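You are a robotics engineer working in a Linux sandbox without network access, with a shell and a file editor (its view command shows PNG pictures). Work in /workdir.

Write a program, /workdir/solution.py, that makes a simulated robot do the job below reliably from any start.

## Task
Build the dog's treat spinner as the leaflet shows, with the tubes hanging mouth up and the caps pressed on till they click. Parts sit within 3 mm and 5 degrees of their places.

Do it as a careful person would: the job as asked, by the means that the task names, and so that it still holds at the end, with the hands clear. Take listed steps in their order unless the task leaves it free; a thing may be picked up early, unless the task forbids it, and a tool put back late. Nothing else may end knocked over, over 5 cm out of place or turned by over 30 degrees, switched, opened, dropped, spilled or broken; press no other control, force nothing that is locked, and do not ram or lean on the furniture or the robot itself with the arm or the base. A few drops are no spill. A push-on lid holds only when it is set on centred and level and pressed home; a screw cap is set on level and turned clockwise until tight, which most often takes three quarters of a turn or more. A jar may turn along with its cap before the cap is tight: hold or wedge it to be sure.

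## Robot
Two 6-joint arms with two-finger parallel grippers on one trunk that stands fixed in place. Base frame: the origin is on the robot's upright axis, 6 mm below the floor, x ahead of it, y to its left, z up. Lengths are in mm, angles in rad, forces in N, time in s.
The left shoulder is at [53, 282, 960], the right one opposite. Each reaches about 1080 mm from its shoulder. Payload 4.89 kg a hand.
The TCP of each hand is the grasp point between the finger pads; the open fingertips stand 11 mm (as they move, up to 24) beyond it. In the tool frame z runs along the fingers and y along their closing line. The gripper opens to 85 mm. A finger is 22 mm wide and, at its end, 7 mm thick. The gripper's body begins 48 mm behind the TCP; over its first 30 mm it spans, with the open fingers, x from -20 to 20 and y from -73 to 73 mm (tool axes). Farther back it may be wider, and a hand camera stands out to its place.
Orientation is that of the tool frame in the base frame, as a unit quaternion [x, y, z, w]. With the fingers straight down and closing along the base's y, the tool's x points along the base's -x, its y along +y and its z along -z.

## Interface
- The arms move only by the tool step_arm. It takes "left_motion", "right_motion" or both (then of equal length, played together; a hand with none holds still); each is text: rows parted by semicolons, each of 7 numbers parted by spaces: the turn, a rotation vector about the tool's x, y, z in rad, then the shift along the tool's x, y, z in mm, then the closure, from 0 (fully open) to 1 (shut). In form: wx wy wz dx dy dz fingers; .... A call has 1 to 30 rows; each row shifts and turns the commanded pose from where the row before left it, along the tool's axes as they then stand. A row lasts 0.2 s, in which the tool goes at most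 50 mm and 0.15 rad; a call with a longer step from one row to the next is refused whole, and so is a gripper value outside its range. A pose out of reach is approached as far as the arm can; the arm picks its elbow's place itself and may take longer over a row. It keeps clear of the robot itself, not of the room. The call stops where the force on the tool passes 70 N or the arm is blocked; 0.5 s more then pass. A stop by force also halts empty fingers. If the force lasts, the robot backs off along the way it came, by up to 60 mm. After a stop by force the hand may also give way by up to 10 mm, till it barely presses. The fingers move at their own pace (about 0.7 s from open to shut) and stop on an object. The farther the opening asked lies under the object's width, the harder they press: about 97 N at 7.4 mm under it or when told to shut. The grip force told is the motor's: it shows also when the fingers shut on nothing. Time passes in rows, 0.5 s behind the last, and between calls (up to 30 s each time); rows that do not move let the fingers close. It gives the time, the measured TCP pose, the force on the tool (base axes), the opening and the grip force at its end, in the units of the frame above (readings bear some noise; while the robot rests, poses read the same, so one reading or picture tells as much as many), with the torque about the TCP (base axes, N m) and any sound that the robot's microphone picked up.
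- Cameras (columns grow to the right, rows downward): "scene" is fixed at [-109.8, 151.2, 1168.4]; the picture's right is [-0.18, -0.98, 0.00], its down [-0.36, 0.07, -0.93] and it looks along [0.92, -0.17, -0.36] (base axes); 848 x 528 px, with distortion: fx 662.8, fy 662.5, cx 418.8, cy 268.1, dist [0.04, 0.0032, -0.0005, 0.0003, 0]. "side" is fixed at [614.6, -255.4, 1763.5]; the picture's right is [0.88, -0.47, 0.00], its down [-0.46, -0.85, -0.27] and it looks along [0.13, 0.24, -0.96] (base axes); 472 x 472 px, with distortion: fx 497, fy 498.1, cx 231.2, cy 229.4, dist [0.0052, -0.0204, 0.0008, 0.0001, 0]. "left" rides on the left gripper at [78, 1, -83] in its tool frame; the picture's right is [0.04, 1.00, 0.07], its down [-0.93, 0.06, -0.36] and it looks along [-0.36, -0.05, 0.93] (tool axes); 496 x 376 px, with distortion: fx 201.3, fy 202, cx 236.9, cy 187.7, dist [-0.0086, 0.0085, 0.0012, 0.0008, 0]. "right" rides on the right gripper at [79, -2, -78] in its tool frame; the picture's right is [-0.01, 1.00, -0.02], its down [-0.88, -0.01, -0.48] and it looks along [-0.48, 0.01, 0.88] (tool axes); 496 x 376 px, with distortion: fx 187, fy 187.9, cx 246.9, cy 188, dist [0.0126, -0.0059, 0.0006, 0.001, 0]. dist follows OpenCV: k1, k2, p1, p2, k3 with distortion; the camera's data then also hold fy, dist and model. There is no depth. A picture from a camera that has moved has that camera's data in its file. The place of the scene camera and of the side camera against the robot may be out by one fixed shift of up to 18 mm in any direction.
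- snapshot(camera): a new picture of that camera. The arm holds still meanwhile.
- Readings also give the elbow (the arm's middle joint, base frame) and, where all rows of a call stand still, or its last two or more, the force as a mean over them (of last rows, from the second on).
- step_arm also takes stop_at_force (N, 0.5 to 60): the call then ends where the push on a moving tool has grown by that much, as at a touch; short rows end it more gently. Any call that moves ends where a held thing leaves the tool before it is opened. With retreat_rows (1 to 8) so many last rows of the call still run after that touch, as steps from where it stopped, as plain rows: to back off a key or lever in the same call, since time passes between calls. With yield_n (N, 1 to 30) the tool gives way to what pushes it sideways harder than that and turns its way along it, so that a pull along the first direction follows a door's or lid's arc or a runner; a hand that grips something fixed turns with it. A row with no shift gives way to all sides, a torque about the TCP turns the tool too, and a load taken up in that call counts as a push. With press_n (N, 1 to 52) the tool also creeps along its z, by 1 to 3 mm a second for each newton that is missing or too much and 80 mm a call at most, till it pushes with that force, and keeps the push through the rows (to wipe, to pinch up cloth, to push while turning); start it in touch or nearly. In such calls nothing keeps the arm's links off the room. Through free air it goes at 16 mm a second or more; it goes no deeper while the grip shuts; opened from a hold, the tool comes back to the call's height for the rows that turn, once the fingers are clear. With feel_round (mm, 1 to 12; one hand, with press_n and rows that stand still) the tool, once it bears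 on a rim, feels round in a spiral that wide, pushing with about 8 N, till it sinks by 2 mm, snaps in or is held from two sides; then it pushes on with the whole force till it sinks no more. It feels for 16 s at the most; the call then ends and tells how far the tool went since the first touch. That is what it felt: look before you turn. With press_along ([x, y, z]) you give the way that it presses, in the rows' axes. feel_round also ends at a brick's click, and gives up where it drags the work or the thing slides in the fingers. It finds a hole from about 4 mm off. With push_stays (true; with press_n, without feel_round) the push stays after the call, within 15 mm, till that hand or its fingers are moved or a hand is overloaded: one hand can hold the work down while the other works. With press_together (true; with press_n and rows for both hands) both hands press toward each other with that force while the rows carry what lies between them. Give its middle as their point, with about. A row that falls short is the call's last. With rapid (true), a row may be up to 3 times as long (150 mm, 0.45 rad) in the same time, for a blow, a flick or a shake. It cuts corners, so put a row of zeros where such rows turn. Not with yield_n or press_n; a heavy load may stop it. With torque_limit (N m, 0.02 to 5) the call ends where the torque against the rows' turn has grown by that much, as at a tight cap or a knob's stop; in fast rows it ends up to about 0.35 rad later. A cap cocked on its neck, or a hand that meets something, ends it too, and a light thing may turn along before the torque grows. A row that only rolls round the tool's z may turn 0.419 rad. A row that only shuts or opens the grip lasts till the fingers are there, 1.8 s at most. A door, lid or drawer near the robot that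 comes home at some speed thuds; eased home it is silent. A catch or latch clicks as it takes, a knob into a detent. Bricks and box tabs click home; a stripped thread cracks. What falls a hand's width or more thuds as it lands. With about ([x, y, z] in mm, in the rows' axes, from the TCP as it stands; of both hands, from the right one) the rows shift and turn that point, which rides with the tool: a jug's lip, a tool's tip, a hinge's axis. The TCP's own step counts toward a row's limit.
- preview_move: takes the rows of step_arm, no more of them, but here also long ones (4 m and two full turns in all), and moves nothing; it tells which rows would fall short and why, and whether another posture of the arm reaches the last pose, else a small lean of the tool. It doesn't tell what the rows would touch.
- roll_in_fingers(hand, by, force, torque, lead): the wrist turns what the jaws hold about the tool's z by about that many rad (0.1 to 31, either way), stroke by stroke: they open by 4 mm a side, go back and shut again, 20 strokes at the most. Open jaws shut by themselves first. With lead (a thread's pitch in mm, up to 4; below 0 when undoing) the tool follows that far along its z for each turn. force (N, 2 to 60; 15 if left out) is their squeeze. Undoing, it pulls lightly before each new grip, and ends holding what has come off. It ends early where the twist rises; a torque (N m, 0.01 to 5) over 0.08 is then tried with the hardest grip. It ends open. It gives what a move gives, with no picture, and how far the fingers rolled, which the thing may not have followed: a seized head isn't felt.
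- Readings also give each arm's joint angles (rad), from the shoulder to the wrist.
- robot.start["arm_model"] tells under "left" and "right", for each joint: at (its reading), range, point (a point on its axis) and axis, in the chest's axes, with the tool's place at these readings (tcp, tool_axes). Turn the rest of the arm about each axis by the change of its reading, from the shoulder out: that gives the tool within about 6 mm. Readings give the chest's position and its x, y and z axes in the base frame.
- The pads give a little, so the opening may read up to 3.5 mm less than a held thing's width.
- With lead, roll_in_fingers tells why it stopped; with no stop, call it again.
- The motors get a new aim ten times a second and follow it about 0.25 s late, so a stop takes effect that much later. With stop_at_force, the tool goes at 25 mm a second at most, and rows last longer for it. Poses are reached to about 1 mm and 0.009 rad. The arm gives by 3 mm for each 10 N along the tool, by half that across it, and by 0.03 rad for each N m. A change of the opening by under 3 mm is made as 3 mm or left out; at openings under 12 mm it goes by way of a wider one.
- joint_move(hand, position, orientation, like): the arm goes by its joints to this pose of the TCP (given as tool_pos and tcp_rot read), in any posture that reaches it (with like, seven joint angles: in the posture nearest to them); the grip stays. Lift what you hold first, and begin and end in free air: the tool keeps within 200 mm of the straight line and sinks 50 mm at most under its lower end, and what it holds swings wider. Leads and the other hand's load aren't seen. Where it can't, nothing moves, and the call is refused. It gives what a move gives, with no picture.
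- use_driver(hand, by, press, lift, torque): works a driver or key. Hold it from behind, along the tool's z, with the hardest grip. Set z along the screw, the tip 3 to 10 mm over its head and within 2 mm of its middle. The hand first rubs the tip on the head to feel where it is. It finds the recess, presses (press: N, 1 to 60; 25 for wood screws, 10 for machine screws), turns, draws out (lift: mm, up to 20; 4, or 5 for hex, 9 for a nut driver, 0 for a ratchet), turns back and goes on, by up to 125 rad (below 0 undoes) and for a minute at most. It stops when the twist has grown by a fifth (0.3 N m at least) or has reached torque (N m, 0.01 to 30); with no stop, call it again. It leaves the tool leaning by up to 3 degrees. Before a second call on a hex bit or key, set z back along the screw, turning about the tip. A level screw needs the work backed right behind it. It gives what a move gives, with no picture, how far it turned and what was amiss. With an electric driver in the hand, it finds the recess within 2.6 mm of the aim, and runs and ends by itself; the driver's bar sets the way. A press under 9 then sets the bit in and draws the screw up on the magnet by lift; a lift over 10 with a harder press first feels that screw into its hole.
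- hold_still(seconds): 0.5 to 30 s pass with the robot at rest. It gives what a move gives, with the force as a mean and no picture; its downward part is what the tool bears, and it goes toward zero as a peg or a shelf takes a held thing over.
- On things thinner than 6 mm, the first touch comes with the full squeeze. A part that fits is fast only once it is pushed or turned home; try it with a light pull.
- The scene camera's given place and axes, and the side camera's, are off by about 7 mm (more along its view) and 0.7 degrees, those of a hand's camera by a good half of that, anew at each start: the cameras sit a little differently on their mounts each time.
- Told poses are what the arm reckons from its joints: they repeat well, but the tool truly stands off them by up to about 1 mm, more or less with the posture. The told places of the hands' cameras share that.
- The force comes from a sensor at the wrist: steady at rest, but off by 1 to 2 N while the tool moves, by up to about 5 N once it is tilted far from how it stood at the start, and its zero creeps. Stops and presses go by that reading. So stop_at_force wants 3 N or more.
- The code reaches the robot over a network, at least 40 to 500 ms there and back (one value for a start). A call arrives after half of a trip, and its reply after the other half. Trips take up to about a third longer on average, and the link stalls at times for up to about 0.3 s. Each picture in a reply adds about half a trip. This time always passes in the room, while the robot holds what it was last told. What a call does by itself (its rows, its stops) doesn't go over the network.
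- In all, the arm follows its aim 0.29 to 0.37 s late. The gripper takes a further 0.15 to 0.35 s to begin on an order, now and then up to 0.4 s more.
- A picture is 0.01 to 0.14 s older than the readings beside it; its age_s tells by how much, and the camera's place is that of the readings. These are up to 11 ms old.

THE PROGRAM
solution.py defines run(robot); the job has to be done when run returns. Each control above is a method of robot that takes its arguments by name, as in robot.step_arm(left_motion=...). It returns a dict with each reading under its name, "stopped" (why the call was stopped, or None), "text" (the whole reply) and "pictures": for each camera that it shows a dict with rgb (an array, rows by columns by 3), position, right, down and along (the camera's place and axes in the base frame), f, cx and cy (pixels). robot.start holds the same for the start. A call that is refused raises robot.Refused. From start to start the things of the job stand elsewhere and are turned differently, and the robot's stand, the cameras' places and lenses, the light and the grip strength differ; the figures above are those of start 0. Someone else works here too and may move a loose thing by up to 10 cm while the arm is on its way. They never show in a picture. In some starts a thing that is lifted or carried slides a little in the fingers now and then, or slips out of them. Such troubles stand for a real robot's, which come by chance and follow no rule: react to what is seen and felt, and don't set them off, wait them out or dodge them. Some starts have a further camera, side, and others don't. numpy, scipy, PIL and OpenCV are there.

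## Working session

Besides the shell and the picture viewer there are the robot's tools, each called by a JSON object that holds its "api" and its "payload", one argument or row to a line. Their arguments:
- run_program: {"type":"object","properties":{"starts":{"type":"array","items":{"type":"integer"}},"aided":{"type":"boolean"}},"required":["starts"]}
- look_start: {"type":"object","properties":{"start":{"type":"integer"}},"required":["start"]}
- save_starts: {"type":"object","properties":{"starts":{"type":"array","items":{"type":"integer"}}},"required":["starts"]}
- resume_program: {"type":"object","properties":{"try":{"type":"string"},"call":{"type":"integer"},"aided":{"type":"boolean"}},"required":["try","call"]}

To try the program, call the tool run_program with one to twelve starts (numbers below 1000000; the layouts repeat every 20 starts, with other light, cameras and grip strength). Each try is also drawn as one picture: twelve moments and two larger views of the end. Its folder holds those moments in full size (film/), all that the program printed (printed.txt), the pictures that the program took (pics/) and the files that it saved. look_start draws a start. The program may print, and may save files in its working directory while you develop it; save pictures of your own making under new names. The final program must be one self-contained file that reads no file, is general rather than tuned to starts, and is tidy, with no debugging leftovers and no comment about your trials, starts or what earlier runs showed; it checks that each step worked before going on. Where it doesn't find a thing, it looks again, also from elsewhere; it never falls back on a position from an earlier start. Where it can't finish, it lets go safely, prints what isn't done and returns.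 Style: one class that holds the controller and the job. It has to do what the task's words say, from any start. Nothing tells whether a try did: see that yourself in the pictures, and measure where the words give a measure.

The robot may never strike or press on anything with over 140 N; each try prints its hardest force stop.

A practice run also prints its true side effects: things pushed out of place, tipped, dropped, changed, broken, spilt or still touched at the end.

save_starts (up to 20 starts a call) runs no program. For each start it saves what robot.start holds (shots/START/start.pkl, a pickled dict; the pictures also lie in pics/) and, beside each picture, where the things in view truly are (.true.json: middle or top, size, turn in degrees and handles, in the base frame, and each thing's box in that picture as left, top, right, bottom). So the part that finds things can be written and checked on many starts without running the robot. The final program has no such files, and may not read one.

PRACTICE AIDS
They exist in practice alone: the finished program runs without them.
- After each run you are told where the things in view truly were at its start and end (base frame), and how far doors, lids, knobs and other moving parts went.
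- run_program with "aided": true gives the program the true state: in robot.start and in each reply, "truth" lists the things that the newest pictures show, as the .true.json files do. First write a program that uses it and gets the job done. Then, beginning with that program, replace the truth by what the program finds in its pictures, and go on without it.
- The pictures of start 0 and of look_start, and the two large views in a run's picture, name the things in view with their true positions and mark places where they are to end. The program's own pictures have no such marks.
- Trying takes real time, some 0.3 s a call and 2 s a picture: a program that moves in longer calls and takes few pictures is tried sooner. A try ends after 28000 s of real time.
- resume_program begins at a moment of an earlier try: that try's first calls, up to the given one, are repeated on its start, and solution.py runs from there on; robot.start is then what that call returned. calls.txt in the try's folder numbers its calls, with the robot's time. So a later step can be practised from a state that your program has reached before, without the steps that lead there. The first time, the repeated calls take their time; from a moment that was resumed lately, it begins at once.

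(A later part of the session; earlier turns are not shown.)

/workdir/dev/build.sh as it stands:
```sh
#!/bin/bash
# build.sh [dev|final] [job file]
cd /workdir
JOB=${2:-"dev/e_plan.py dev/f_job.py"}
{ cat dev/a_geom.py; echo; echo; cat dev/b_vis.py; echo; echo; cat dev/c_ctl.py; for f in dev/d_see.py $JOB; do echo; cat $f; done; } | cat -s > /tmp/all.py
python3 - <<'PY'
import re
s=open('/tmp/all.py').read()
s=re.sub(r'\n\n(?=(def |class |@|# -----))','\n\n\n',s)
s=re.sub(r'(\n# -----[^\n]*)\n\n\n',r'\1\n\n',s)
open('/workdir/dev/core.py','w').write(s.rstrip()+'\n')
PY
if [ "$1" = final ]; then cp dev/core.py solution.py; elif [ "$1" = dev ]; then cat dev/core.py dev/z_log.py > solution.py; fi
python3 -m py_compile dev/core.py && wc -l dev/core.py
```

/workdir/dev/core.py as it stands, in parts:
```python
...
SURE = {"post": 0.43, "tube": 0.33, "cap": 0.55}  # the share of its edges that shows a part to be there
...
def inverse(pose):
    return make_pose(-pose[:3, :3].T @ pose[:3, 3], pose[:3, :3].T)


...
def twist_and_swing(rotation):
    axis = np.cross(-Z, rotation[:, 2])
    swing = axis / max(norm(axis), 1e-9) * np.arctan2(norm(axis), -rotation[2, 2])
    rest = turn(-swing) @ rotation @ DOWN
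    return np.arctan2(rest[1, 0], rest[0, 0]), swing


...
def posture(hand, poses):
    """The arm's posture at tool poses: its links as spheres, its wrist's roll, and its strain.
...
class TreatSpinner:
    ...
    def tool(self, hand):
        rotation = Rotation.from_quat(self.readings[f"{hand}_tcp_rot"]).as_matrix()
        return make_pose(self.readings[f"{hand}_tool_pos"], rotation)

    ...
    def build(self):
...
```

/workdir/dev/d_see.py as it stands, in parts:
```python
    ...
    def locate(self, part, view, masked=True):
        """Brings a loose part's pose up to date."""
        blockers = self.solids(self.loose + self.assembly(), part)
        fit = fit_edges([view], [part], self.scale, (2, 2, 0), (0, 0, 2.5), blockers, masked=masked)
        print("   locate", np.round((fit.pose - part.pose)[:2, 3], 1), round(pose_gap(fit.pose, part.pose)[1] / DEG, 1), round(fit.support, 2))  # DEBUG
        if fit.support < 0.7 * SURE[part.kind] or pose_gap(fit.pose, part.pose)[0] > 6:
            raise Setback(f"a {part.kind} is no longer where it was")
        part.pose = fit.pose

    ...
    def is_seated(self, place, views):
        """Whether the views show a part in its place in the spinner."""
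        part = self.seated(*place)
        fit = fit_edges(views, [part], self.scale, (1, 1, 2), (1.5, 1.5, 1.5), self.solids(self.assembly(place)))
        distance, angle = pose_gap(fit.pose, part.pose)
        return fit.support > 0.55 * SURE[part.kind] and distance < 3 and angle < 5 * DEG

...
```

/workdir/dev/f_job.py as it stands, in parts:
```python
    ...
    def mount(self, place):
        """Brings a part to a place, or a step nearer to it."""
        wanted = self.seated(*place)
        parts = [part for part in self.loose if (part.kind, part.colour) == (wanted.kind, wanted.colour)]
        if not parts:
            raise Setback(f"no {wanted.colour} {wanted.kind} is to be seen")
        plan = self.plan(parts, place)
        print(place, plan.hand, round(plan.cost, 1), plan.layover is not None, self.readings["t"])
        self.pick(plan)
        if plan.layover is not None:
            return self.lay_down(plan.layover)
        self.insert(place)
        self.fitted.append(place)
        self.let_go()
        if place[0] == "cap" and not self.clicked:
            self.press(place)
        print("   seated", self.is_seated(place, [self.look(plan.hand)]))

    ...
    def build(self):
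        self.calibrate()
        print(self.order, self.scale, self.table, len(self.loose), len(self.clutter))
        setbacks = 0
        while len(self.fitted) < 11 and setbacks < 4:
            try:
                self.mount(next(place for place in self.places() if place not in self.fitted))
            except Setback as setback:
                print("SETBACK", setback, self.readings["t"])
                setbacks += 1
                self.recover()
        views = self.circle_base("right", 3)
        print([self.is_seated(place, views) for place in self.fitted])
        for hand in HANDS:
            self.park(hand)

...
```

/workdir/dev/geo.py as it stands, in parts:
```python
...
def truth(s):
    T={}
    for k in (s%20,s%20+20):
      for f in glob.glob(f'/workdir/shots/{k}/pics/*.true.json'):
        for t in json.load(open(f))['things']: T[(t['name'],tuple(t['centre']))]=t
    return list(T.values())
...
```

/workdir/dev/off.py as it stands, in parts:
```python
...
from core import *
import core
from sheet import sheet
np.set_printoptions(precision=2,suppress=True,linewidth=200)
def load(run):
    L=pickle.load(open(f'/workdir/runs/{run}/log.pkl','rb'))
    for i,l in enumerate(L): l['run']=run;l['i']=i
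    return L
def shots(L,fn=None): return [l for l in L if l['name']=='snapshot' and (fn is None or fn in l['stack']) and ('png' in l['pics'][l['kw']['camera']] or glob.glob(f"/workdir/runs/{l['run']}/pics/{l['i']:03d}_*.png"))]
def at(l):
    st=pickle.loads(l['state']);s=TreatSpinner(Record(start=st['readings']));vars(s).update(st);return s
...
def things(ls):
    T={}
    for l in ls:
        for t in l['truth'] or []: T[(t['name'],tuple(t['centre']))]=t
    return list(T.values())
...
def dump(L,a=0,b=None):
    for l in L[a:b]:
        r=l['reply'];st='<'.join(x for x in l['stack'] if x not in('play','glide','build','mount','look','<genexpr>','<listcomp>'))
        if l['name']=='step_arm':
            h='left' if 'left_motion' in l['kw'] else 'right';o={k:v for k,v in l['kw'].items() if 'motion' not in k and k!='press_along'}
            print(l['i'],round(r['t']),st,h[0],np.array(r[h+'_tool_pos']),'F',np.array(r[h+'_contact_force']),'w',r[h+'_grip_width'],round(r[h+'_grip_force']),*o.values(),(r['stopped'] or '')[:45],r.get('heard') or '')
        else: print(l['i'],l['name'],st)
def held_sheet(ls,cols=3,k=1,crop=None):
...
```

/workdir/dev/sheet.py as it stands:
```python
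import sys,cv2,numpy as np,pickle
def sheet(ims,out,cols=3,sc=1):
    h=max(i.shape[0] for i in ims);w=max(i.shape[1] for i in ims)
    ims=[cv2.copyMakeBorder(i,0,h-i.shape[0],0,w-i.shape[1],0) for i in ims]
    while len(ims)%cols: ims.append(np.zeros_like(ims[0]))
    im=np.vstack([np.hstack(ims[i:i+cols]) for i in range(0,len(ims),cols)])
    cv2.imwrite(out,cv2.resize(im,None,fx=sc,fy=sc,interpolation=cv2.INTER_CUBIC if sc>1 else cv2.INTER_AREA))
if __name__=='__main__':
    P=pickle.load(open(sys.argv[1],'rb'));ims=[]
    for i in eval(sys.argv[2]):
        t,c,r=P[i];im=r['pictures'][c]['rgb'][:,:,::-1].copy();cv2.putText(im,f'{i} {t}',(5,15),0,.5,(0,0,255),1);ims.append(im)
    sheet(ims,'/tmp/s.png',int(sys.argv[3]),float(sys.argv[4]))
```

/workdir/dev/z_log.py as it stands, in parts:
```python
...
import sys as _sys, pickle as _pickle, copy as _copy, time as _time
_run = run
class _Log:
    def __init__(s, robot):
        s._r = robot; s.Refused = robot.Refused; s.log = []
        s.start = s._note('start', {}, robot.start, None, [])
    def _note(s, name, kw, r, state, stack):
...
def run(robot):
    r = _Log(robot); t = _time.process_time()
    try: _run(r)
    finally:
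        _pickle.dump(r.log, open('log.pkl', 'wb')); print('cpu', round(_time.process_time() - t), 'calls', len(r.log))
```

```bash
cd /workdir/dev && python3 -c "
from off import *
L=load('010_start6')
for l in L:
    if l['name']=='step_arm' and l['reply']['stopped'] and 'force on' not in l['reply']['stopped']:
        dump(L,l['i']-3,l['i']+2);print(l['reply']['text'][:400]); s=at(l);print(len(l['kw']['left_motion'].split(';')),inverse(s.held.in_tool)[:3])
print([ (t['centre'],t['yaw'],t['tilt']) for t in things(shots(L,'scan')) if t['name']=='forked post'])
held_sheet(shots(L,'line_up')+[l for l in shots(L) if l['stack'][1]=='mount'])
"
```

```text
49 92 lower<pick l [604.9 200.1 759.6] F [-1.4  1.5 -0.7] w 47.3 0 5.0  
50 94 move_fingers<pick l [604.9 200.1 759.8] F [-1.3  1.  -0.7] w 35.5 92  
51 snapshot pick
52 96 rise<pick l [603.8 199.7 839.2] F [-1.7  1.4 -1.1] w 21.2 0 stopped in row 6 (left hand): the held thing  
53 97 move_fingers<recover l [604.  199.7 839.1] F [-1.4  1.6 -1.2] w 27.2 0  
t: 95.6
left_tool_pos: [603.8, 199.7, 839.2]
left_tcp_rot: [-0.256, 0.932, -0.07, -0.248]
left_contact_force: [-1.7, 1.4, -1.1]
left_ft_torque: [-0.21, -0.08, 0.11]
left_grip_width: 21.2
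left_grip_force: 0.1
left_joint angles: [0.037, 0.593, 0.0, 1.573, 1.717, 1.295, 0.51]
left_elbow: [297.1, 404.0, 1312.1]
right_tool_pos: [401.0, -469.9, 1071.2]
right_tcp_rot: [-0.001, 1.0, -0.001, -0.002]
right_
9 [[ -0.5    0.     0.87 -20.  ]
 [  0.     1.     0.    -0.56]
 [ -0.87   0.    -0.5   37.42]]
77 146 lower<pick l [630.1 187.8 757.6] F [-1.9  1.9 -0.8] w 47.3 0 5.0  
78 148 move_fingers<pick l [630.1 187.8 757.9] F [-1.7  1.8 -0.8] w 35.5 93  
79 snapshot pick
80 149 rise<pick l [630.4 188.1 808.9] F [-1.9  2.1 -1.3] w 21.2 0 stopped in row 5 (left hand): the held thing  
81 151 move_fingers<recover l [630.3 188.2 809. ] F [-1.7  1.9 -1.2] w 27.2 0  
t: 149.4
left_tool_pos: [630.4, 188.1, 808.9]
left_tcp_rot: [-0.099, 0.934, -0.036, -0.34]
left_contact_force: [-1.9, 2.1, -1.3]
left_ft_torque: [-0.24, -0.02, 0.19]
left_grip_width: 21.2
left_grip_force: 0.1
left_joint angles: [0.089, 0.836, 0.0, 1.234, 1.395, 1.379, 0.234]
left_elbow: [373.9, 385.1, 1244.8]
right_tool_pos: [399.8, -469.2, 1070.7]
right_tcp_rot: [0.0, 1.0, 0.001, 0.001]
right_con
9 [[ -0.64   0.     0.76 -18.2 ]
 [ -0.01   1.    -0.01  -0.51]
 [ -0.76  -0.01  -0.64  52.31]]
219 437 move_fingers<pick l [633.2 297.7 756.8] F [-2.   2.1 -0.6] w 35.5 92  
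220 snapshot pick
221 439 rise<pick l [632.5 297.4 901.6] F [-2.   1.6 -2. ] w 35.5 92  
222 444 travel<line_up<insert l [ 720.1  174.5 1018.9] F [-1.5  0.9 -1. ] w 21.6 0 stopped in row 19 (left hand): the held thing thud
223 445 move_fingers<recover l [ 720.2  174.5 1018.9] F [-1.3  1.  -1.2] w 27.5 1  
t: 443.6
left_tool_pos: [720.1, 174.5, 1018.9]
left_tcp_rot: [0.518, 0.793, -0.303, 0.102]
left_contact_force: [-1.5, 0.9, -1.0]
left_ft_torque: [-0.23, -0.08, 0.15]
left_grip_width: 21.6
left_grip_force: 0.1
left_joint angles: [-0.044, 0.527, 0.0, 1.286, 1.592, 0.953, -1.272]
left_elbow: [273.7, 422.0, 1327.0]
right_tool_pos: [400.0, -469.6, 1070.8]
right_tcp_rot: [0.0, 1.0, 0.0, -0.001]
right_co
25 [[ -0.64  -0.     0.77 -17.3 ]
 [  0.     1.     0.    -0.85]
 [ -0.77   0.01  -0.64  53.79]]
[([579.0, 177.0, 739.0], 10.0, 90), ([579.0, 301.0, 739.0], -3.0, 90), ([790.0, 211.0, 739.0], 6.0, 90), ([744.0, 328.0, 739.0], 9.0, 90), ([580.0, 177.0, 739.0], 12.0, 90), ([759.0, -124.0, 798.0], -88.0, 0), ([755.0, 35.0, 798.0], -89.0, 0), ([757.0, -44.0, 798.0], -89.0, 0), ([634.0, 115.0, 739.0], 86.0, 90)]
```

View /tmp/s.png

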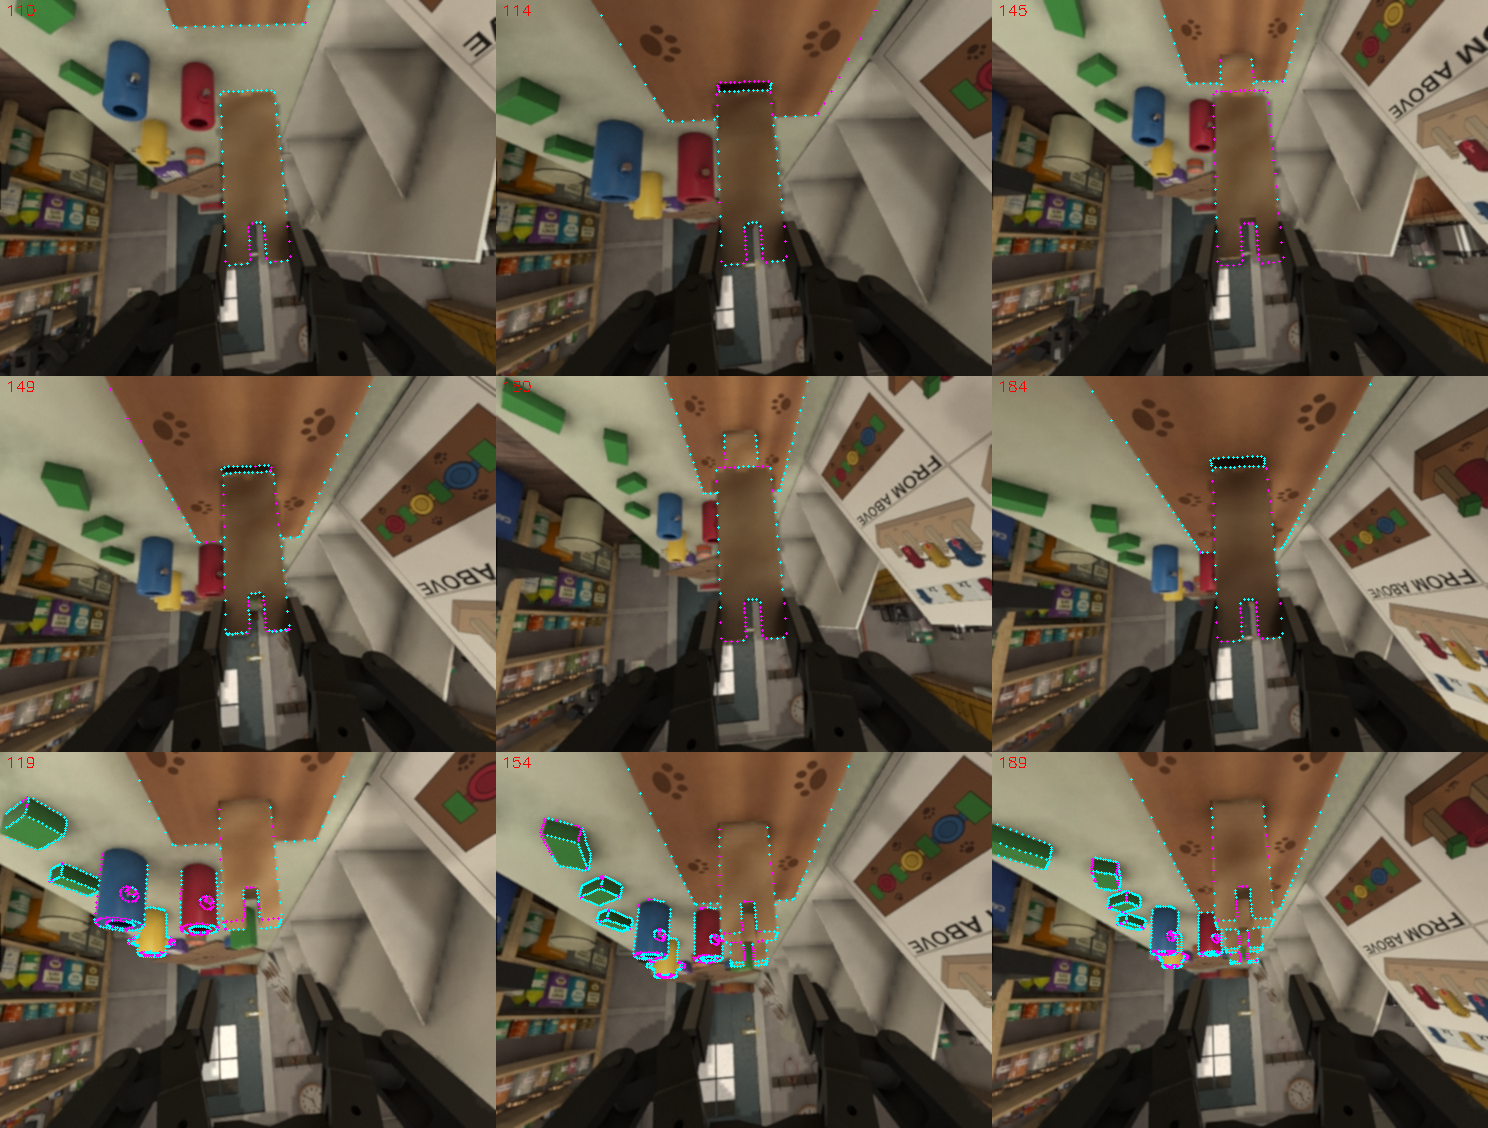

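```bash
cd /workdir/dev && python3 - <<'EOF'
s=open('d_see.py').read()
s=s.replace('''        if fit.support < 0.7 * SURE[part.kind] or pose_gap''','''        if fit.count < 12:
            return
        if fit.support < 0.7 * SURE[part.kind] or pose_gap''')
s=s.replace("print(","note(")
open('d_see.py','w').write(s)
s=open('f_job.py').read()
s=s.replace("setbacks < 4","setbacks < 10").replace('print("   ','note("   ').replace("print(place, plan","note(place, plan")
s=s.replace('print("SETBACK", setback, self.readings["t"])','print("SETBACK", setback, self.readings["t"]); note("SETBACK", setback)')
s=s.replace("print([self.is_seated(place, views) for","print([int(self.is_seated(place, views)) for")
open('f_job.py','w').write(s)
s=open('z_log.py').read()
s=s.replace("_run = run\n","_run = run\n_notes = []\n_logs = []\ndef note(*a): _notes.append(f'{len(_logs[0]) - 1} ' + ' '.join(map(str, a)))\n")
s=s.replace("s.log = []\n","s.log = []; _logs.append(s.log)\n")
s=s.replace("        _pickle.dump(r.log","        open('notes.txt', 'w').write('\\n'.join(_notes) + '\\n'); _pickle.dump(r.log")
open('z_log.py','w').write(s)
s=open('off.py').read()
s=s.replace("import core\n","import core\ncore.note=print\n")
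open('off.py','w').write(s)
EOF
./build.sh dev
```

```text
1347 dev/core.py
```

{"api": "run_program", "payload": {
  "starts": [18,3,0,1],
  "aided": true
}}

```text
start 18: the program ran to its end; ended at 809 s after 349 calls; force stops 0; side effects: none; picture: runs/011_start18/film.png
truly, at the start (base frame, mm): spinner base middle [806.0, 3.0, 764.0], turned -83.0 degrees; forked post middle [639.0, 235.0, 756.0], turned 25.0 degrees; forked post middle [620.0, 333.0, 756.0], turned -28.0 degrees; forked post middle [818.0, 240.0, 756.0], turned 16.0 degrees; forked post middle [777.0, 342.0, 756.0], turned 4.0 degrees; treat tube middle [638.0, -259.0, 790.0], turned -146.0 degrees; treat tube middle [801.0, -327.0, 790.0], turned 0.0 degrees; treat tube middle [904.0, -260.0, 790.0], turned 105.0 degrees; keeper cap middle [628.0, 173.0, 756.0], turned -68.0 degrees; keeper cap middle [660.0, -30.0, 756.0], turned 77.0 degrees; keeper cap middle [626.0, -68.0, 756.0], turned 75.0 degrees; keeper cap middle [765.0, -223.0, 756.0], turned 88.0 degrees; paw balm tin middle [711.0, -419.0, 762.0], turned -143.0 degrees; leaflet middle [1003.0, 157.0, 880.0], turned -84.0 degrees; puppy chews box middle [739.0, -571.0, 764.0], turned -33.0 degrees; ear wipes box middle [913.0, -428.0, 783.0], turned -134.0 degrees
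truly, at the end (base frame, mm): spinner base middle [806.0, 3.0, 764.0], turned -83.0 degrees; forked post middle [811.0, -38.0, 818.0], turned -83.0 degrees; forked post middle [822.0, -121.0, 818.0], turned -83.0 degrees; forked post middle [818.0, 240.0, 756.0], turned 16.0 degrees; forked post middle [622.0, 69.0, 756.0], turned 0.0 degrees; treat tube middle [638.0, -259.0, 790.0], turned -146.0 degrees; treat tube middle [801.0, -327.0, 790.0], turned 0.0 degrees; treat tube middle [904.0, -260.0, 790.0], turned 105.0 degrees; keeper cap middle [628.0, 173.0, 756.0], turned -68.0 degrees; keeper cap middle [660.0, -30.0, 756.0], turned 77.0 degrees; keeper cap middle [626.0, -68.0, 756.0], turned 75.0 degrees; keeper cap middle [765.0, -223.0, 756.0], turned 88.0 degrees
('blue', 'red', 'yellow') 1.0410240460204914 746.7156244205685 11 5
SETBACK something is in the way over a post 113.5
SETBACK something is in the way over a post 283.6
SETBACK something is in the way over a post 342.6
SETBACK something is in the way over a post 399.7
SETBACK something is in the way over a post 457.1
SETBACK something is in the way over a post 514.6
SETBACK something is in the way over a post 573.2
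SETBACK something is in the way over a post 628.7
SETBACK something is in the way over a post 682.5
SETBACK no free way for the left hand 744.2
[1, 1]
cpu 86 calls 350

start 3: the program ran to its end; ended at 954 s after 397 calls; force stops 0; side effects: none; picture: runs/011_start3/film.png
truly, at the start (base frame, mm): spinner base middle [921.0, 80.0, 752.0], turned -97.0 degrees; forked post middle [781.0, 268.0, 745.0], turned -7.0 degrees; forked post middle [791.0, 362.0, 745.0], turned -29.0 degrees; forked post middle [922.0, 290.0, 745.0], turned -19.0 degrees; forked post middle [960.0, 374.0, 745.0], turned -15.0 degrees; treat tube middle [960.0, -187.0, 776.0], turned 53.0 degrees; treat tube middle [709.0, -274.0, 776.0], turned 80.0 degrees; treat tube middle [846.0, -211.0, 776.0], turned 151.0 degrees; keeper cap middle [780.0, 129.0, 745.0], turned -100.0 degrees; keeper cap middle [805.0, 201.0, 745.0], turned 117.0 degrees; keeper cap middle [789.0, -28.0, 745.0], turned -34.0 degrees; keeper cap middle [681.0, 123.0, 745.0], turned 21.0 degrees; paw balm tin middle [786.0, -306.0, 751.0], turned -126.0 degrees; puppy chews box middle [714.0, -468.0, 753.0], turned -134.0 degrees; ear wipes box middle [872.0, -354.0, 749.0], turned -103.0 degrees
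truly, at the end (base frame, mm): spinner base middle [922.0, 82.0, 752.0], turned -96.0 degrees; forked post middle [918.0, 43.0, 803.0], turned -96.0 degrees; forked post middle [910.0, -36.0, 803.0], turned -96.0 degrees; forked post middle [927.0, 121.0, 803.0], turned -96.0 degrees; forked post middle [936.0, 200.0, 803.0], turned -96.0 degrees; treat tube middle [981.0, -123.0, 769.0], turned -1.0 degrees; treat tube middle [709.0, -274.0, 776.0], turned 80.0 degrees; treat tube middle [846.0, -211.0, 776.0], turned 151.0 degrees; keeper cap middle [780.0, 129.0, 745.0], turned -100.0 degrees; keeper cap middle [805.0, 201.0, 745.0], turned 117.0 degrees; keeper cap middle [789.0, -28.0, 745.0], turned -34.0 degrees; keeper cap middle [681.0, 123.0, 745.0], turned 21.0 degrees; puppy chews box middle [714.0, -468.0, 753.0], turned -134.0 degrees
('yellow', 'red', 'blue') 0.9834948416396073 736.1162771146625 11 4
SETBACK no free way for the left hand 115.5
SETBACK no free way for the left hand 246.0
SETBACK a tube slipped out of the fingers 609.6
SETBACK no yellow tube is to be seen 641.5
SETBACK no yellow tube is to be seen 684.8
SETBACK no yellow tube is to be seen 726.0
SETBACK no yellow tube is to be seen 765.0
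SETBACK no yellow tube is to be seen 808.7
SETBACK no yellow tube is to be seen 850.6
SETBACK no yellow tube is to be seen 891.1
[1, 1, 1, 1]
cpu 102 calls 398

start 0: the program ran to its end; ended at 635 s after 330 calls; force stops 0; side effects: none; picture: runs/011_start0/film.png
truly, at the start (base frame, mm): spinner base middle [766.0, 63.0, 762.0], turned -44.0 degrees; forked post middle [503.0, 64.0, 755.0], turned 38.0 degrees; forked post middle [470.0, 234.0, 755.0], turned 28.0 degrees; forked post middle [615.0, 184.0, 755.0], turned 56.0 degrees; forked post middle [521.0, 167.0, 755.0], turned 37.0 degrees; treat tube middle [988.0, -251.0, 785.0], turned -51.0 degrees; treat tube middle [959.0, -140.0, 785.0], turned 30.0 degrees; treat tube middle [911.0, -342.0, 785.0], turned -100.0 degrees; keeper cap middle [671.0, -36.0, 755.0], turned -24.0 degrees; keeper cap middle [547.0, 28.0, 755.0], turned -28.0 degrees; keeper cap middle [833.0, -265.0, 755.0], turned -2.0 degrees; keeper cap middle [691.0, -154.0, 755.0], turned -70.0 degrees; leaflet middle [848.0, 280.0, 879.0], turned -42.0 degrees; kitchen scale middle [463.0, 650.0, 915.0], turned 162.0 degrees
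truly, at the end (base frame, mm): spinner base middle [766.0, 63.0, 762.0], turned -44.0 degrees; forked post middle [848.0, -15.0, 810.0], turned -44.0 degrees; forked post middle [739.0, 89.0, 810.0], turned -43.0 degrees; forked post middle [684.0, 141.0, 810.0], turned -44.0 degrees; forked post middle [793.0, 37.0, 810.0], turned -44.0 degrees; treat tube middle [711.0, 115.0, 829.0], turned -44.0 degrees; treat tube middle [766.0, 63.0, 829.0], turned -44.0 degrees; treat tube middle [820.0, 12.0, 829.0], turned 136.0 degrees; keeper cap middle [793.0, 37.0, 863.0], turned -44.0 degrees; keeper cap middle [739.0, 89.0, 863.0], turned -44.0 degrees; keeper cap middle [848.0, -15.0, 863.0], turned -44.0 degrees; keeper cap middle [684.0, 141.0, 863.0], turned -44.0 degrees; kitchen scale middle [463.0, 650.0, 915.0], turned 162.0 degrees
('red', 'yellow', 'blue') 0.9412449188198183 745.8234367636418 11 4
[1, 1, 1, 1, 1, 1, 1, 1, 1, 1, 1]
cpu 28 calls 331

start 1: the program ran to its end; ended at 616 s after 305 calls; force stops 0; side effects: none; picture: runs/011_start1/film.png
truly, at the start (base frame, mm): spinner base middle [721.0, 86.0, 756.0], turned 12.0 degrees; forked post middle [627.0, 248.0, 749.0], turned -1.0 degrees; forked post middle [627.0, 346.0, 749.0], turned 48.0 degrees; forked post middle [768.0, 205.0, 749.0], turned 5.0 degrees; forked post middle [774.0, 348.0, 749.0], turned -12.0 degrees; treat tube middle [822.0, -90.0, 780.0], turned 23.0 degrees; treat tube middle [667.0, -259.0, 780.0], turned 174.0 degrees; treat tube middle [866.0, -263.0, 780.0], turned 95.0 degrees; keeper cap middle [581.0, -112.0, 749.0], turned 130.0 degrees; keeper cap middle [647.0, -185.0, 749.0], turned -150.0 degrees; keeper cap middle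 [565.0, 190.0, 749.0], turned -30.0 degrees; keeper cap middle [776.0, -180.0, 749.0], turned -170.0 degrees; paw balm tin middle [750.0, -394.0, 755.0], turned -101.0 degrees; puppy chews box middle [676.0, -482.0, 757.0], turned -67.0 degrees
truly, at the end (base frame, mm): spinner base middle [721.0, 86.0, 756.0], turned 12.0 degrees; forked post middle [836.0, 110.0, 807.0], turned 12.0 degrees; forked post middle [759.0, 94.0, 807.0], turned 12.0 degrees; forked post middle [607.0, 62.0, 807.0], turned 12.0 degrees; forked post middle [683.0, 79.0, 807.0], turned 12.0 degrees; treat tube middle [798.0, 102.0, 826.0], turned 11.0 degrees; treat tube middle [720.0, 86.0, 826.0], turned -169.0 degrees; treat tube middle [644.0, 70.0, 826.0], turned 12.0 degrees; keeper cap middle [759.0, 94.0, 861.0], turned -168.0 degrees; keeper cap middle [836.0, 110.0, 861.0], turned -168.0 degrees; keeper cap middle [607.0, 62.0, 861.0], turned 12.0 degrees; keeper cap middle [683.0, 79.0, 861.0], turned -168.0 degrees; puppy chews box middle [676.0, -482.0, 757.0], turned -67.0 degrees
truly, parts that move: shelter carton left bottom flap turns from 90 (shut) to 0 (open) degrees: 0 at the start, 0 to 0 on the way, 0 at the end
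('red', 'yellow', 'blue') 0.9750582149690667 739.895645875452 11 7
[1, 1, 1, 1, 1, 1, 1, 1, 1, 1, 1]
cpu 24 calls 306
```

View /workdir/runs/011_start1/film.png

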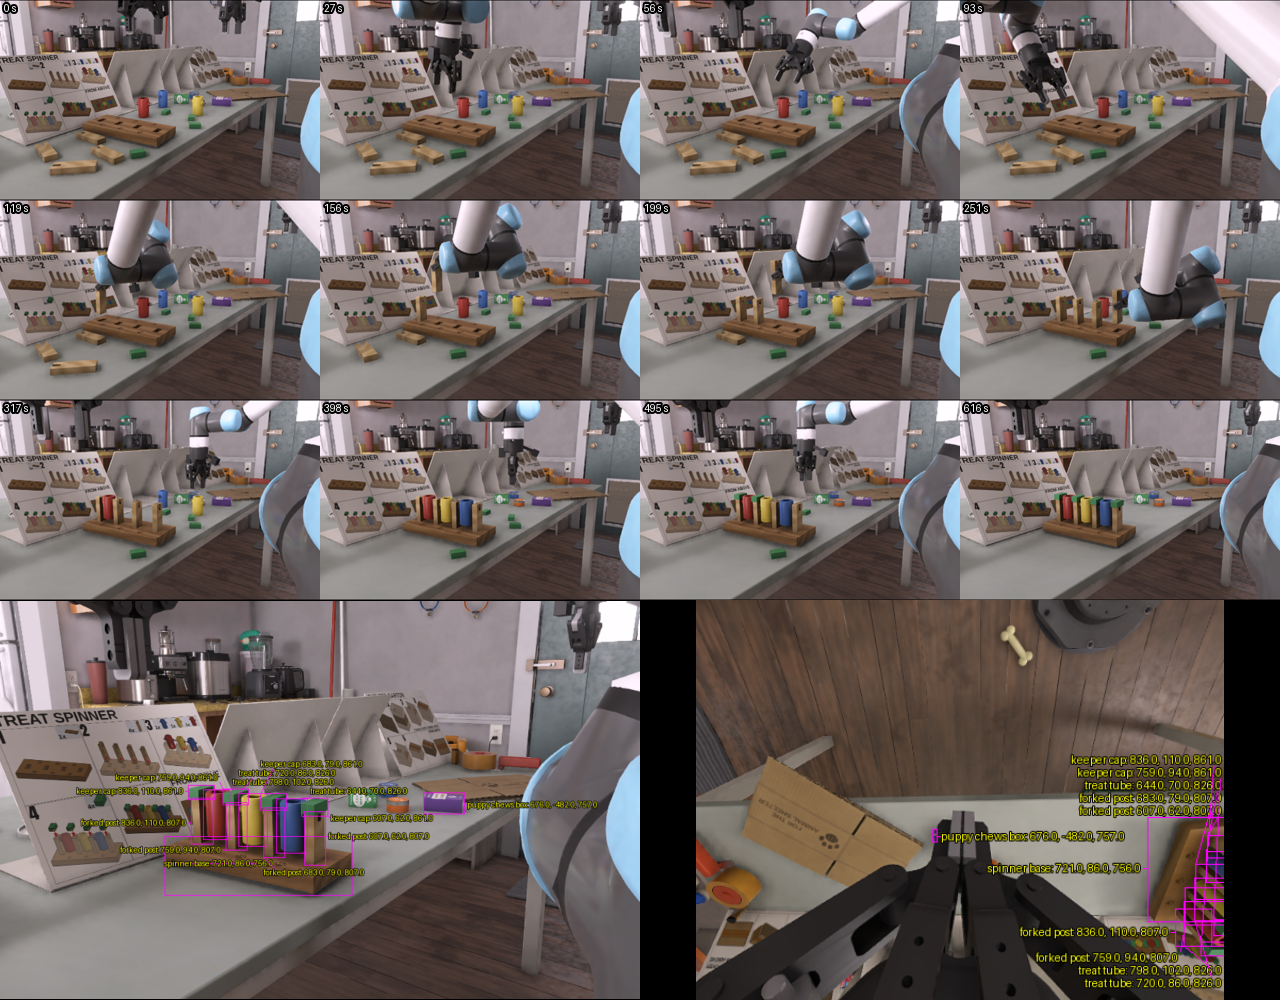

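```bash
cd /workdir
grep -v locate runs/011_start0/notes.txt | cut -c1-130 | tail -62; grep -h "insert\|press" runs/011_start1/notes.txt runs/011_start3/notes.txt
```

```text
116    insert ('post', 1) False [ 0.1  0.5 -0.3] [-0.4 -1.8  1.1] False
119    seated True
119 ('post', 0) right 2.5 True 242.1
130    held [[0.1, 0.1, 0.2], [0.2, -0.3, -0.1]] [ 0.  -0.2  0.2] 0.81 0.76
134 ('post', 0) right 1.4 False 277.2
145    held [[0.2, 0.1, -0.1], [-1.0, -0.1, 1.5]] [-0.1  1.1  0.1] 0.62 0.83
149    held [[0.1, 0.1, -0.3], [-0.2, -0.0, 0.2]] [-0.   0.3  0. ] 0.64 0.62
149    base [-0.2  0.1] 0.0 0.63 101
151    insert ('post', 0) False [-0.1 -0.  -0. ] [-1.1 -0.1  1.9] False
154    seated True
154 ('tube', 0) right 0.6 False 316.5
165    held [[-0.2, -0.0, 0.1], [0.0, -0.1, -0.1]] [ 0.  -0.2  0.1] 0.61 0.63
169    held [[-0.5, 0.1, 0.4], [-0.3, 0.0, 0.3]] [-0.  -0.1 -0.1] 0.61 0.63
169    base [ 0.7 -0.2] 0.1 0.68 102
171    insert ('tube', 0) False [-1.   0.1  0.3] [-0.3 -0.1  2.6] False
174    seated True
174 ('tube', 1) right 0.3 False 354.9
185    held [[-0.2, 0.0, 0.1], [-0.1, -0.1, 0.1]] [0.  0.  0.2] 0.64 0.66
189    held [[0.0, 0.2, 0.0], [-0.0, -0.1, 0.1]] [-0.1  0.1  0.1] 0.59 0.66
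189    base [-0.9  0. ] 0.0 0.47 131
191    insert ('tube', 1) False [ 0.6  0.4 -0.6] [-0.7  0.2  2.6] False
194    seated True
194 ('tube', 2) right 0.3 False 391.8
205    held [[0.1, 0.0, -0.2], [0.0, 0.0, -0.1]] [0.1 0.1 0.2] 0.7 0.71
209    held [[0.3, 0.1, -0.3], [0.1, 0.0, -0.1]] [-0.   0.2  0. ] 0.64 0.71
209    base [-1.1 -0. ] 0.0 0.57 117
211    insert ('tube', 2) False [ 0.7 -0.2 -0.3] [-0.2  0.   2.4] False
214    seated True
214 ('cap', 0) left 0.4 False 433.0
226    held [[0.2, -0.0, -0.3], [0.3, -0.0, -0.3]] [-0.1 -0.4  0.1] 0.85 0.8
230    held [[0.2, 0.0, -0.5], [0.4, 0.0, -0.5]] [-0.  -0.6  0. ] 0.82 0.8
230    base [2.5 0.5] 0.0 0.61 257
232    insert ('cap', 0) False [0.1 0.5 1.6] [-0.6 -0.8  1. ] False
237    base [-0.6 -0.1] 0.1 0.69 164
239    press 25 True stopped in row 26 (left hand): the force on the tool changed by as much as was asked; the commanded pose now 
241    seated True
241 ('cap', 1) left 0.4 False 482.9
252    held [[-0.4, -0.1, 0.5], [-0.3, -0.1, 0.5]] [-0.  -0.3  0. ] 0.86 0.83
256    held [[-0.1, -0.0, 0.2], [-0.1, -0.1, 0.2]] [-0.1 -0.   0.1] 0.86 0.83
256    base [-0.1 -0.2] 0.0 0.62 337
258    insert ('cap', 1) False [0.5 0.1 2. ] [-0.6 -0.4  1.4] False
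263    base [-0.2  0. ] 0.1 0.7 243
265    press 25 True stopped in row 26 (left hand): the force on the tool changed by as much as was asked; the commanded pose now 
267    seated True
267 ('cap', 2) left 0.4 False 524.7
278    held [[-0.0, 0.0, 0.2], [-0.1, 0.0, 0.2]] [-0.   0.3 -0. ] 0.83 0.81
282    held [[0.2, 0.1, -0.2], [0.1, 0.1, -0.2]] [-0.   0.3 -0. ] 0.79 0.81
282    base [-0.3 -0.1] 0.1 0.59 325
284    insert ('cap', 2) False [0.3 0.  8.1] [-1.   0.   1.5] False
286    insert ('cap', 2) True [0.6 0.2 1.7] [-0.8 -0.2  1.5] False
291    base [0.2 0. ] 0.1 0.67 330
293    press 25 False None [ 0.6 -0.3  2.6]
294    press 45 True None [ 1.  -1.1  1.3]
296    seated True
296 ('cap', 3) right 0.8 False 574.6
308    held [[-0.3, -0.0, 0.4], [-0.3, -0.0, 0.4]] [ 0.  0. -0.] 0.86 0.78
312    held [[-0.3, -0.0, 0.3], [-0.3, -0.0, 0.3]] [-0.   0.2  0. ] 0.83 0.78
312    base [ 0.  -0.3] 0.1 0.49 187
314    insert ('cap', 3) False [-0.3  0.4  1.4] [-0.4  0.4  5.4] False
319    base [0.3 0.3] 0.2 0.65 206
321    press 25 True None [1.1 0.2 0.3]
323    seated True
60    insert ('post', 0) False [-0.   0.2  0.4] [0.3 0.9 6.1] False
80    insert ('post', 1) False [-0.4  0.2  0.5] [-0.4  1.2  5.4] False
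100    insert ('post', 2) False [-0.2  0.2 18.5] [-0.3  1.   1.7] False
102    insert ('post', 2) True [ 0.8 -0.8  0. ] [-0.4  1.   6.6] False
122    insert ('post', 3) False [ 0.   0.2 18. ] [0.  0.4 2.5] False
124    insert ('post', 3) True [-0.3  0.6  0.4] [1.1 0.8 2. ] False
145    insert ('tube', 0) False [ 0.1  0.2 -0.5] [-0.1  1.   2.7] False
165    insert ('tube', 1) False [-0.6 -0.1 -0.4] [0.6 1.  4.2] False
185    insert ('tube', 2) False [-0.4 -0.3 -0.3] [ 0.3 -0.3  4.4] False
206    insert ('cap', 0) False [-0.3  0.5  1. ] [0.2 0.5 1.4] False
213    press 25 True None [ 0.5 -0.4  0.6]
232    insert ('cap', 1) False [0.3 0.3 0.8] [0.5 0.9 1. ] False
239    press 25 True None [ 0.3 -0.5  0.6]
259    insert ('cap', 2) False [-0.6  0.3  7.5] [0.4 0.4 1.3] False
261    insert ('cap', 2) True [-2.5 -1.6  1.3] [-0.1  0.2  1.3] False
268    press 25 True None [0.1 0.3 0.8]
288    insert ('cap', 3) False [ 0.  -0.3  1.2] [0.3 0.3 0.9] False
295    press 25 True stopped in row 26 (left hand): the force on the tool changed by as much as was asked; the commanded pose now lies on the row's line, as far along as the tool got [ 0.7 -1.2  0.9]
92    insert ('post', 3) False [-0.1  0.4 -0.1] [-1.8  0.3  2. ] False
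145    insert ('post', 2) False [ 0.3 -0.1 18.6] [-3.2 -0.4 -1.4] False
147    insert ('post', 2) True [0.2 0.4 0.8] [-1.7  2.4  0.2] False
182    insert ('post', 1) False [-0.3  0.2 -0. ] [-1.6  1.   1.7] False
217    insert ('post', 0) False [-0.5 -0.6  0.1] [-2.2 -0.4  2.8] False
```

```bash
cd /workdir/dev && python3 -c "
from off import *
import geo
print([[t['yaw'] for t in geo.truth(k) if t['name']=='spinner base'][:1] for k in range(20)])
L=load('011_start0');dump(L,292,296);dump(L,321,322);print(L[293]['reply']['text'][-300:])
L=load('011_start1');dump(L,213,214);dump(L,258,262)
L=load('011_start18')
B=[l for l in L if l['name']=='step_arm' and l['reply']['stopped'] and 'pick' in l['stack']]
for l in B[:3]:
    dump(L,l['i']-2,l['i']+2);s=at(l);T=at(L[l['i']+1]).tool('left');print(l['reply']['stopped'],twist_and_swing(T[:3,:3]),l['reply']['left_joint angles'],l['reply']['left_ft_torque'],posture('left',T[None]).strain)
held_sheet([L[l['i']-1] for l in B[:3]])
"; grep -B4 SETB ../runs/011_start18/notes.txt | head -20; grep -B4 "SETBACK no free" ../runs/011_start*/notes.txt | cut -c1-150
```

```text
[[-44.0], [12.0], [-103.0], [-97.0], [-77.0], [-84.0], [-89.0], [-98.0], [-89.0], [-94.0], [], [-91.0], [], [109.0], [94.0], [-104.0], [-88.0], [-83.0], [-83.0], [-75.0]]
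292 562 lower<press l [792.2  37.4 909. ] F [-0.9  0.1  0.9] w 0.0 77 5.0  
293 568 press l [793.6  37.  897.2] F [-2.2 -1.1 25.2] w 0.0 87 25  
294 573 press l [794.   36.2 895.9] F [-6.2  0.7 62.7] w 0.0 87 45  snap
295 575 rise<press l [793.2  37.1 896.7] F [-0.5 -0.9  3.3] w 0.0 87  
321 623 press r [850.6 -16.1 897.2] F [-1.7 -0.3 17.9] w 0.0 86 25  snap
rip_force: 0.0
right_joint angles: [-0.545, -0.428, 0.0, 2.047, 1.621, 1.573, -0.539]
right_elbow: [-87.0, -323.1, 1346.9]
left joints allow a turn about the tool's z of: [2.443, -3.491]
chest position: [-0.7, -0.0, 959.9]
chest axes: [[1.0, 0.0, 0.0007], [0.0, 1.0, 0.0001], [-0.0007, -0.0001, 1.0]]
213 438 press l [836.6 109.5 893.8] F [-1.2  1.3 22.7] w 0.0 26 25  snap
258 517 insert r [684.6  77.8 897.4] F [0.4 0.4 0.7] w 41.6 35  
259 520 lower<insert r [685.   78.  892.7] F [0.4 0.4 1.3] w 41.6 35 5.0 stopped in row 8 (right hand): the force on t 
260 531 insert r [686.6  80.4 886.6] F [0.1 0.1 1.7] w 41.6 36 10 4 stopped in row 6 (right hand): it sank and be 
261 532 lower<insert r [686.5  80.2 886.5] F [-0.1  0.2  1.3] w 41.6 36 5.0 stopped in row 3 (right hand): the force on t 
42 ('post', 3) left 2.4 False 83.5
46    locate [0.4 0.2] 0.0 0.75
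48    locate [0.1 0.3] 0.1 0.77
49 SETBACK something is in the way over a post
--
110    seated True
110 ('post', 1) left 2.4 False 264.3
113    locate [ 0.6 -0.1] 0.1 0.76
115    locate [-0.2  0.1] 0.2 0.79
116 SETBACK something is in the way over a post
134    BASE [0.6 1.1] 0.2 0.66 640
134 ('post', 1) left 2.4 False 317.4
138    locate [0.2 0.3] 0.1 0.77
140    locate [-0.1  0.1] 0.1 0.81
141 SETBACK something is in the way over a post
159    BASE [-0.   0.1] 0.1 0.66 642
159 ('post', 1) left 2.4 False 374.5
163    locate [0.1 0. ] 0.4 0.77
165    locate [0.3 0.3] 0.1 0.78
166 SETBACK something is in the way over a post
../runs/011_start18/notes.txt-310 ('post', 1) left 2.4 False 714.0
../runs/011_start18/notes.txt-314    locate [ 0.3 -0.1] 0.3 0.79
../runs/011_start18/notes.txt-316    locate [-0.3  0.1] 0.2 0.79
../runs/011_start18/notes.txt-319    locate [-0.4  0.2] 0.2 0.62
../runs/011_start18/notes.txt:320 SETBACK no free way for the left hand
--
../runs/011_start3/notes.txt-42 ('post', 3) left 2.3 False 78.8
../runs/011_start3/notes.txt-46    locate [ 0.3 -0.1] 0.1 0.82
../runs/011_start3/notes.txt-48    locate [-0.3 -0.2] 0.0 0.75
../runs/011_start3/notes.txt-51    locate [-0.2  0.4] 0.0 0.48
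../runs/011_start3/notes.txt:52 SETBACK no free way for the left hand
--
../runs/011_start3/notes.txt-95 ('post', 2) left 2.6 False 222.8
../runs/011_start3/notes.txt-98    locate [ 0.2 -0.2] 0.1 0.81
../runs/011_start3/notes.txt-100    locate [-0.   0.1] 0.0 0.76
../runs/011_start3/notes.txt-103    locate [-0.7  0.4] 0.2 0.49
../runs/011_start3/notes.txt:104 SETBACK no free way for the left handTraceback (most recent call last):
  File "<string>", line 11, in <module>
    held_sheet([L[l['i']-1] for l in B[:3]])
    ~~~~~~~~~~^^^^^^^^^^^^^^^^^^^^^^^^^^^^^^
  File "/workdir/dev/off.py", line 55, in held_sheet
    sheet(ims,'/tmp/s.png',cols,1)
    ~~~~~^^^^^^^^^^^^^^^^^^^^^^^^^
  File "/workdir/dev/sheet.py", line 3, in sheet
    h=max(i.shape[0] for i in ims);w=max(i.shape[1] for i in ims)
ValueError: max() iterable argument is empty
```

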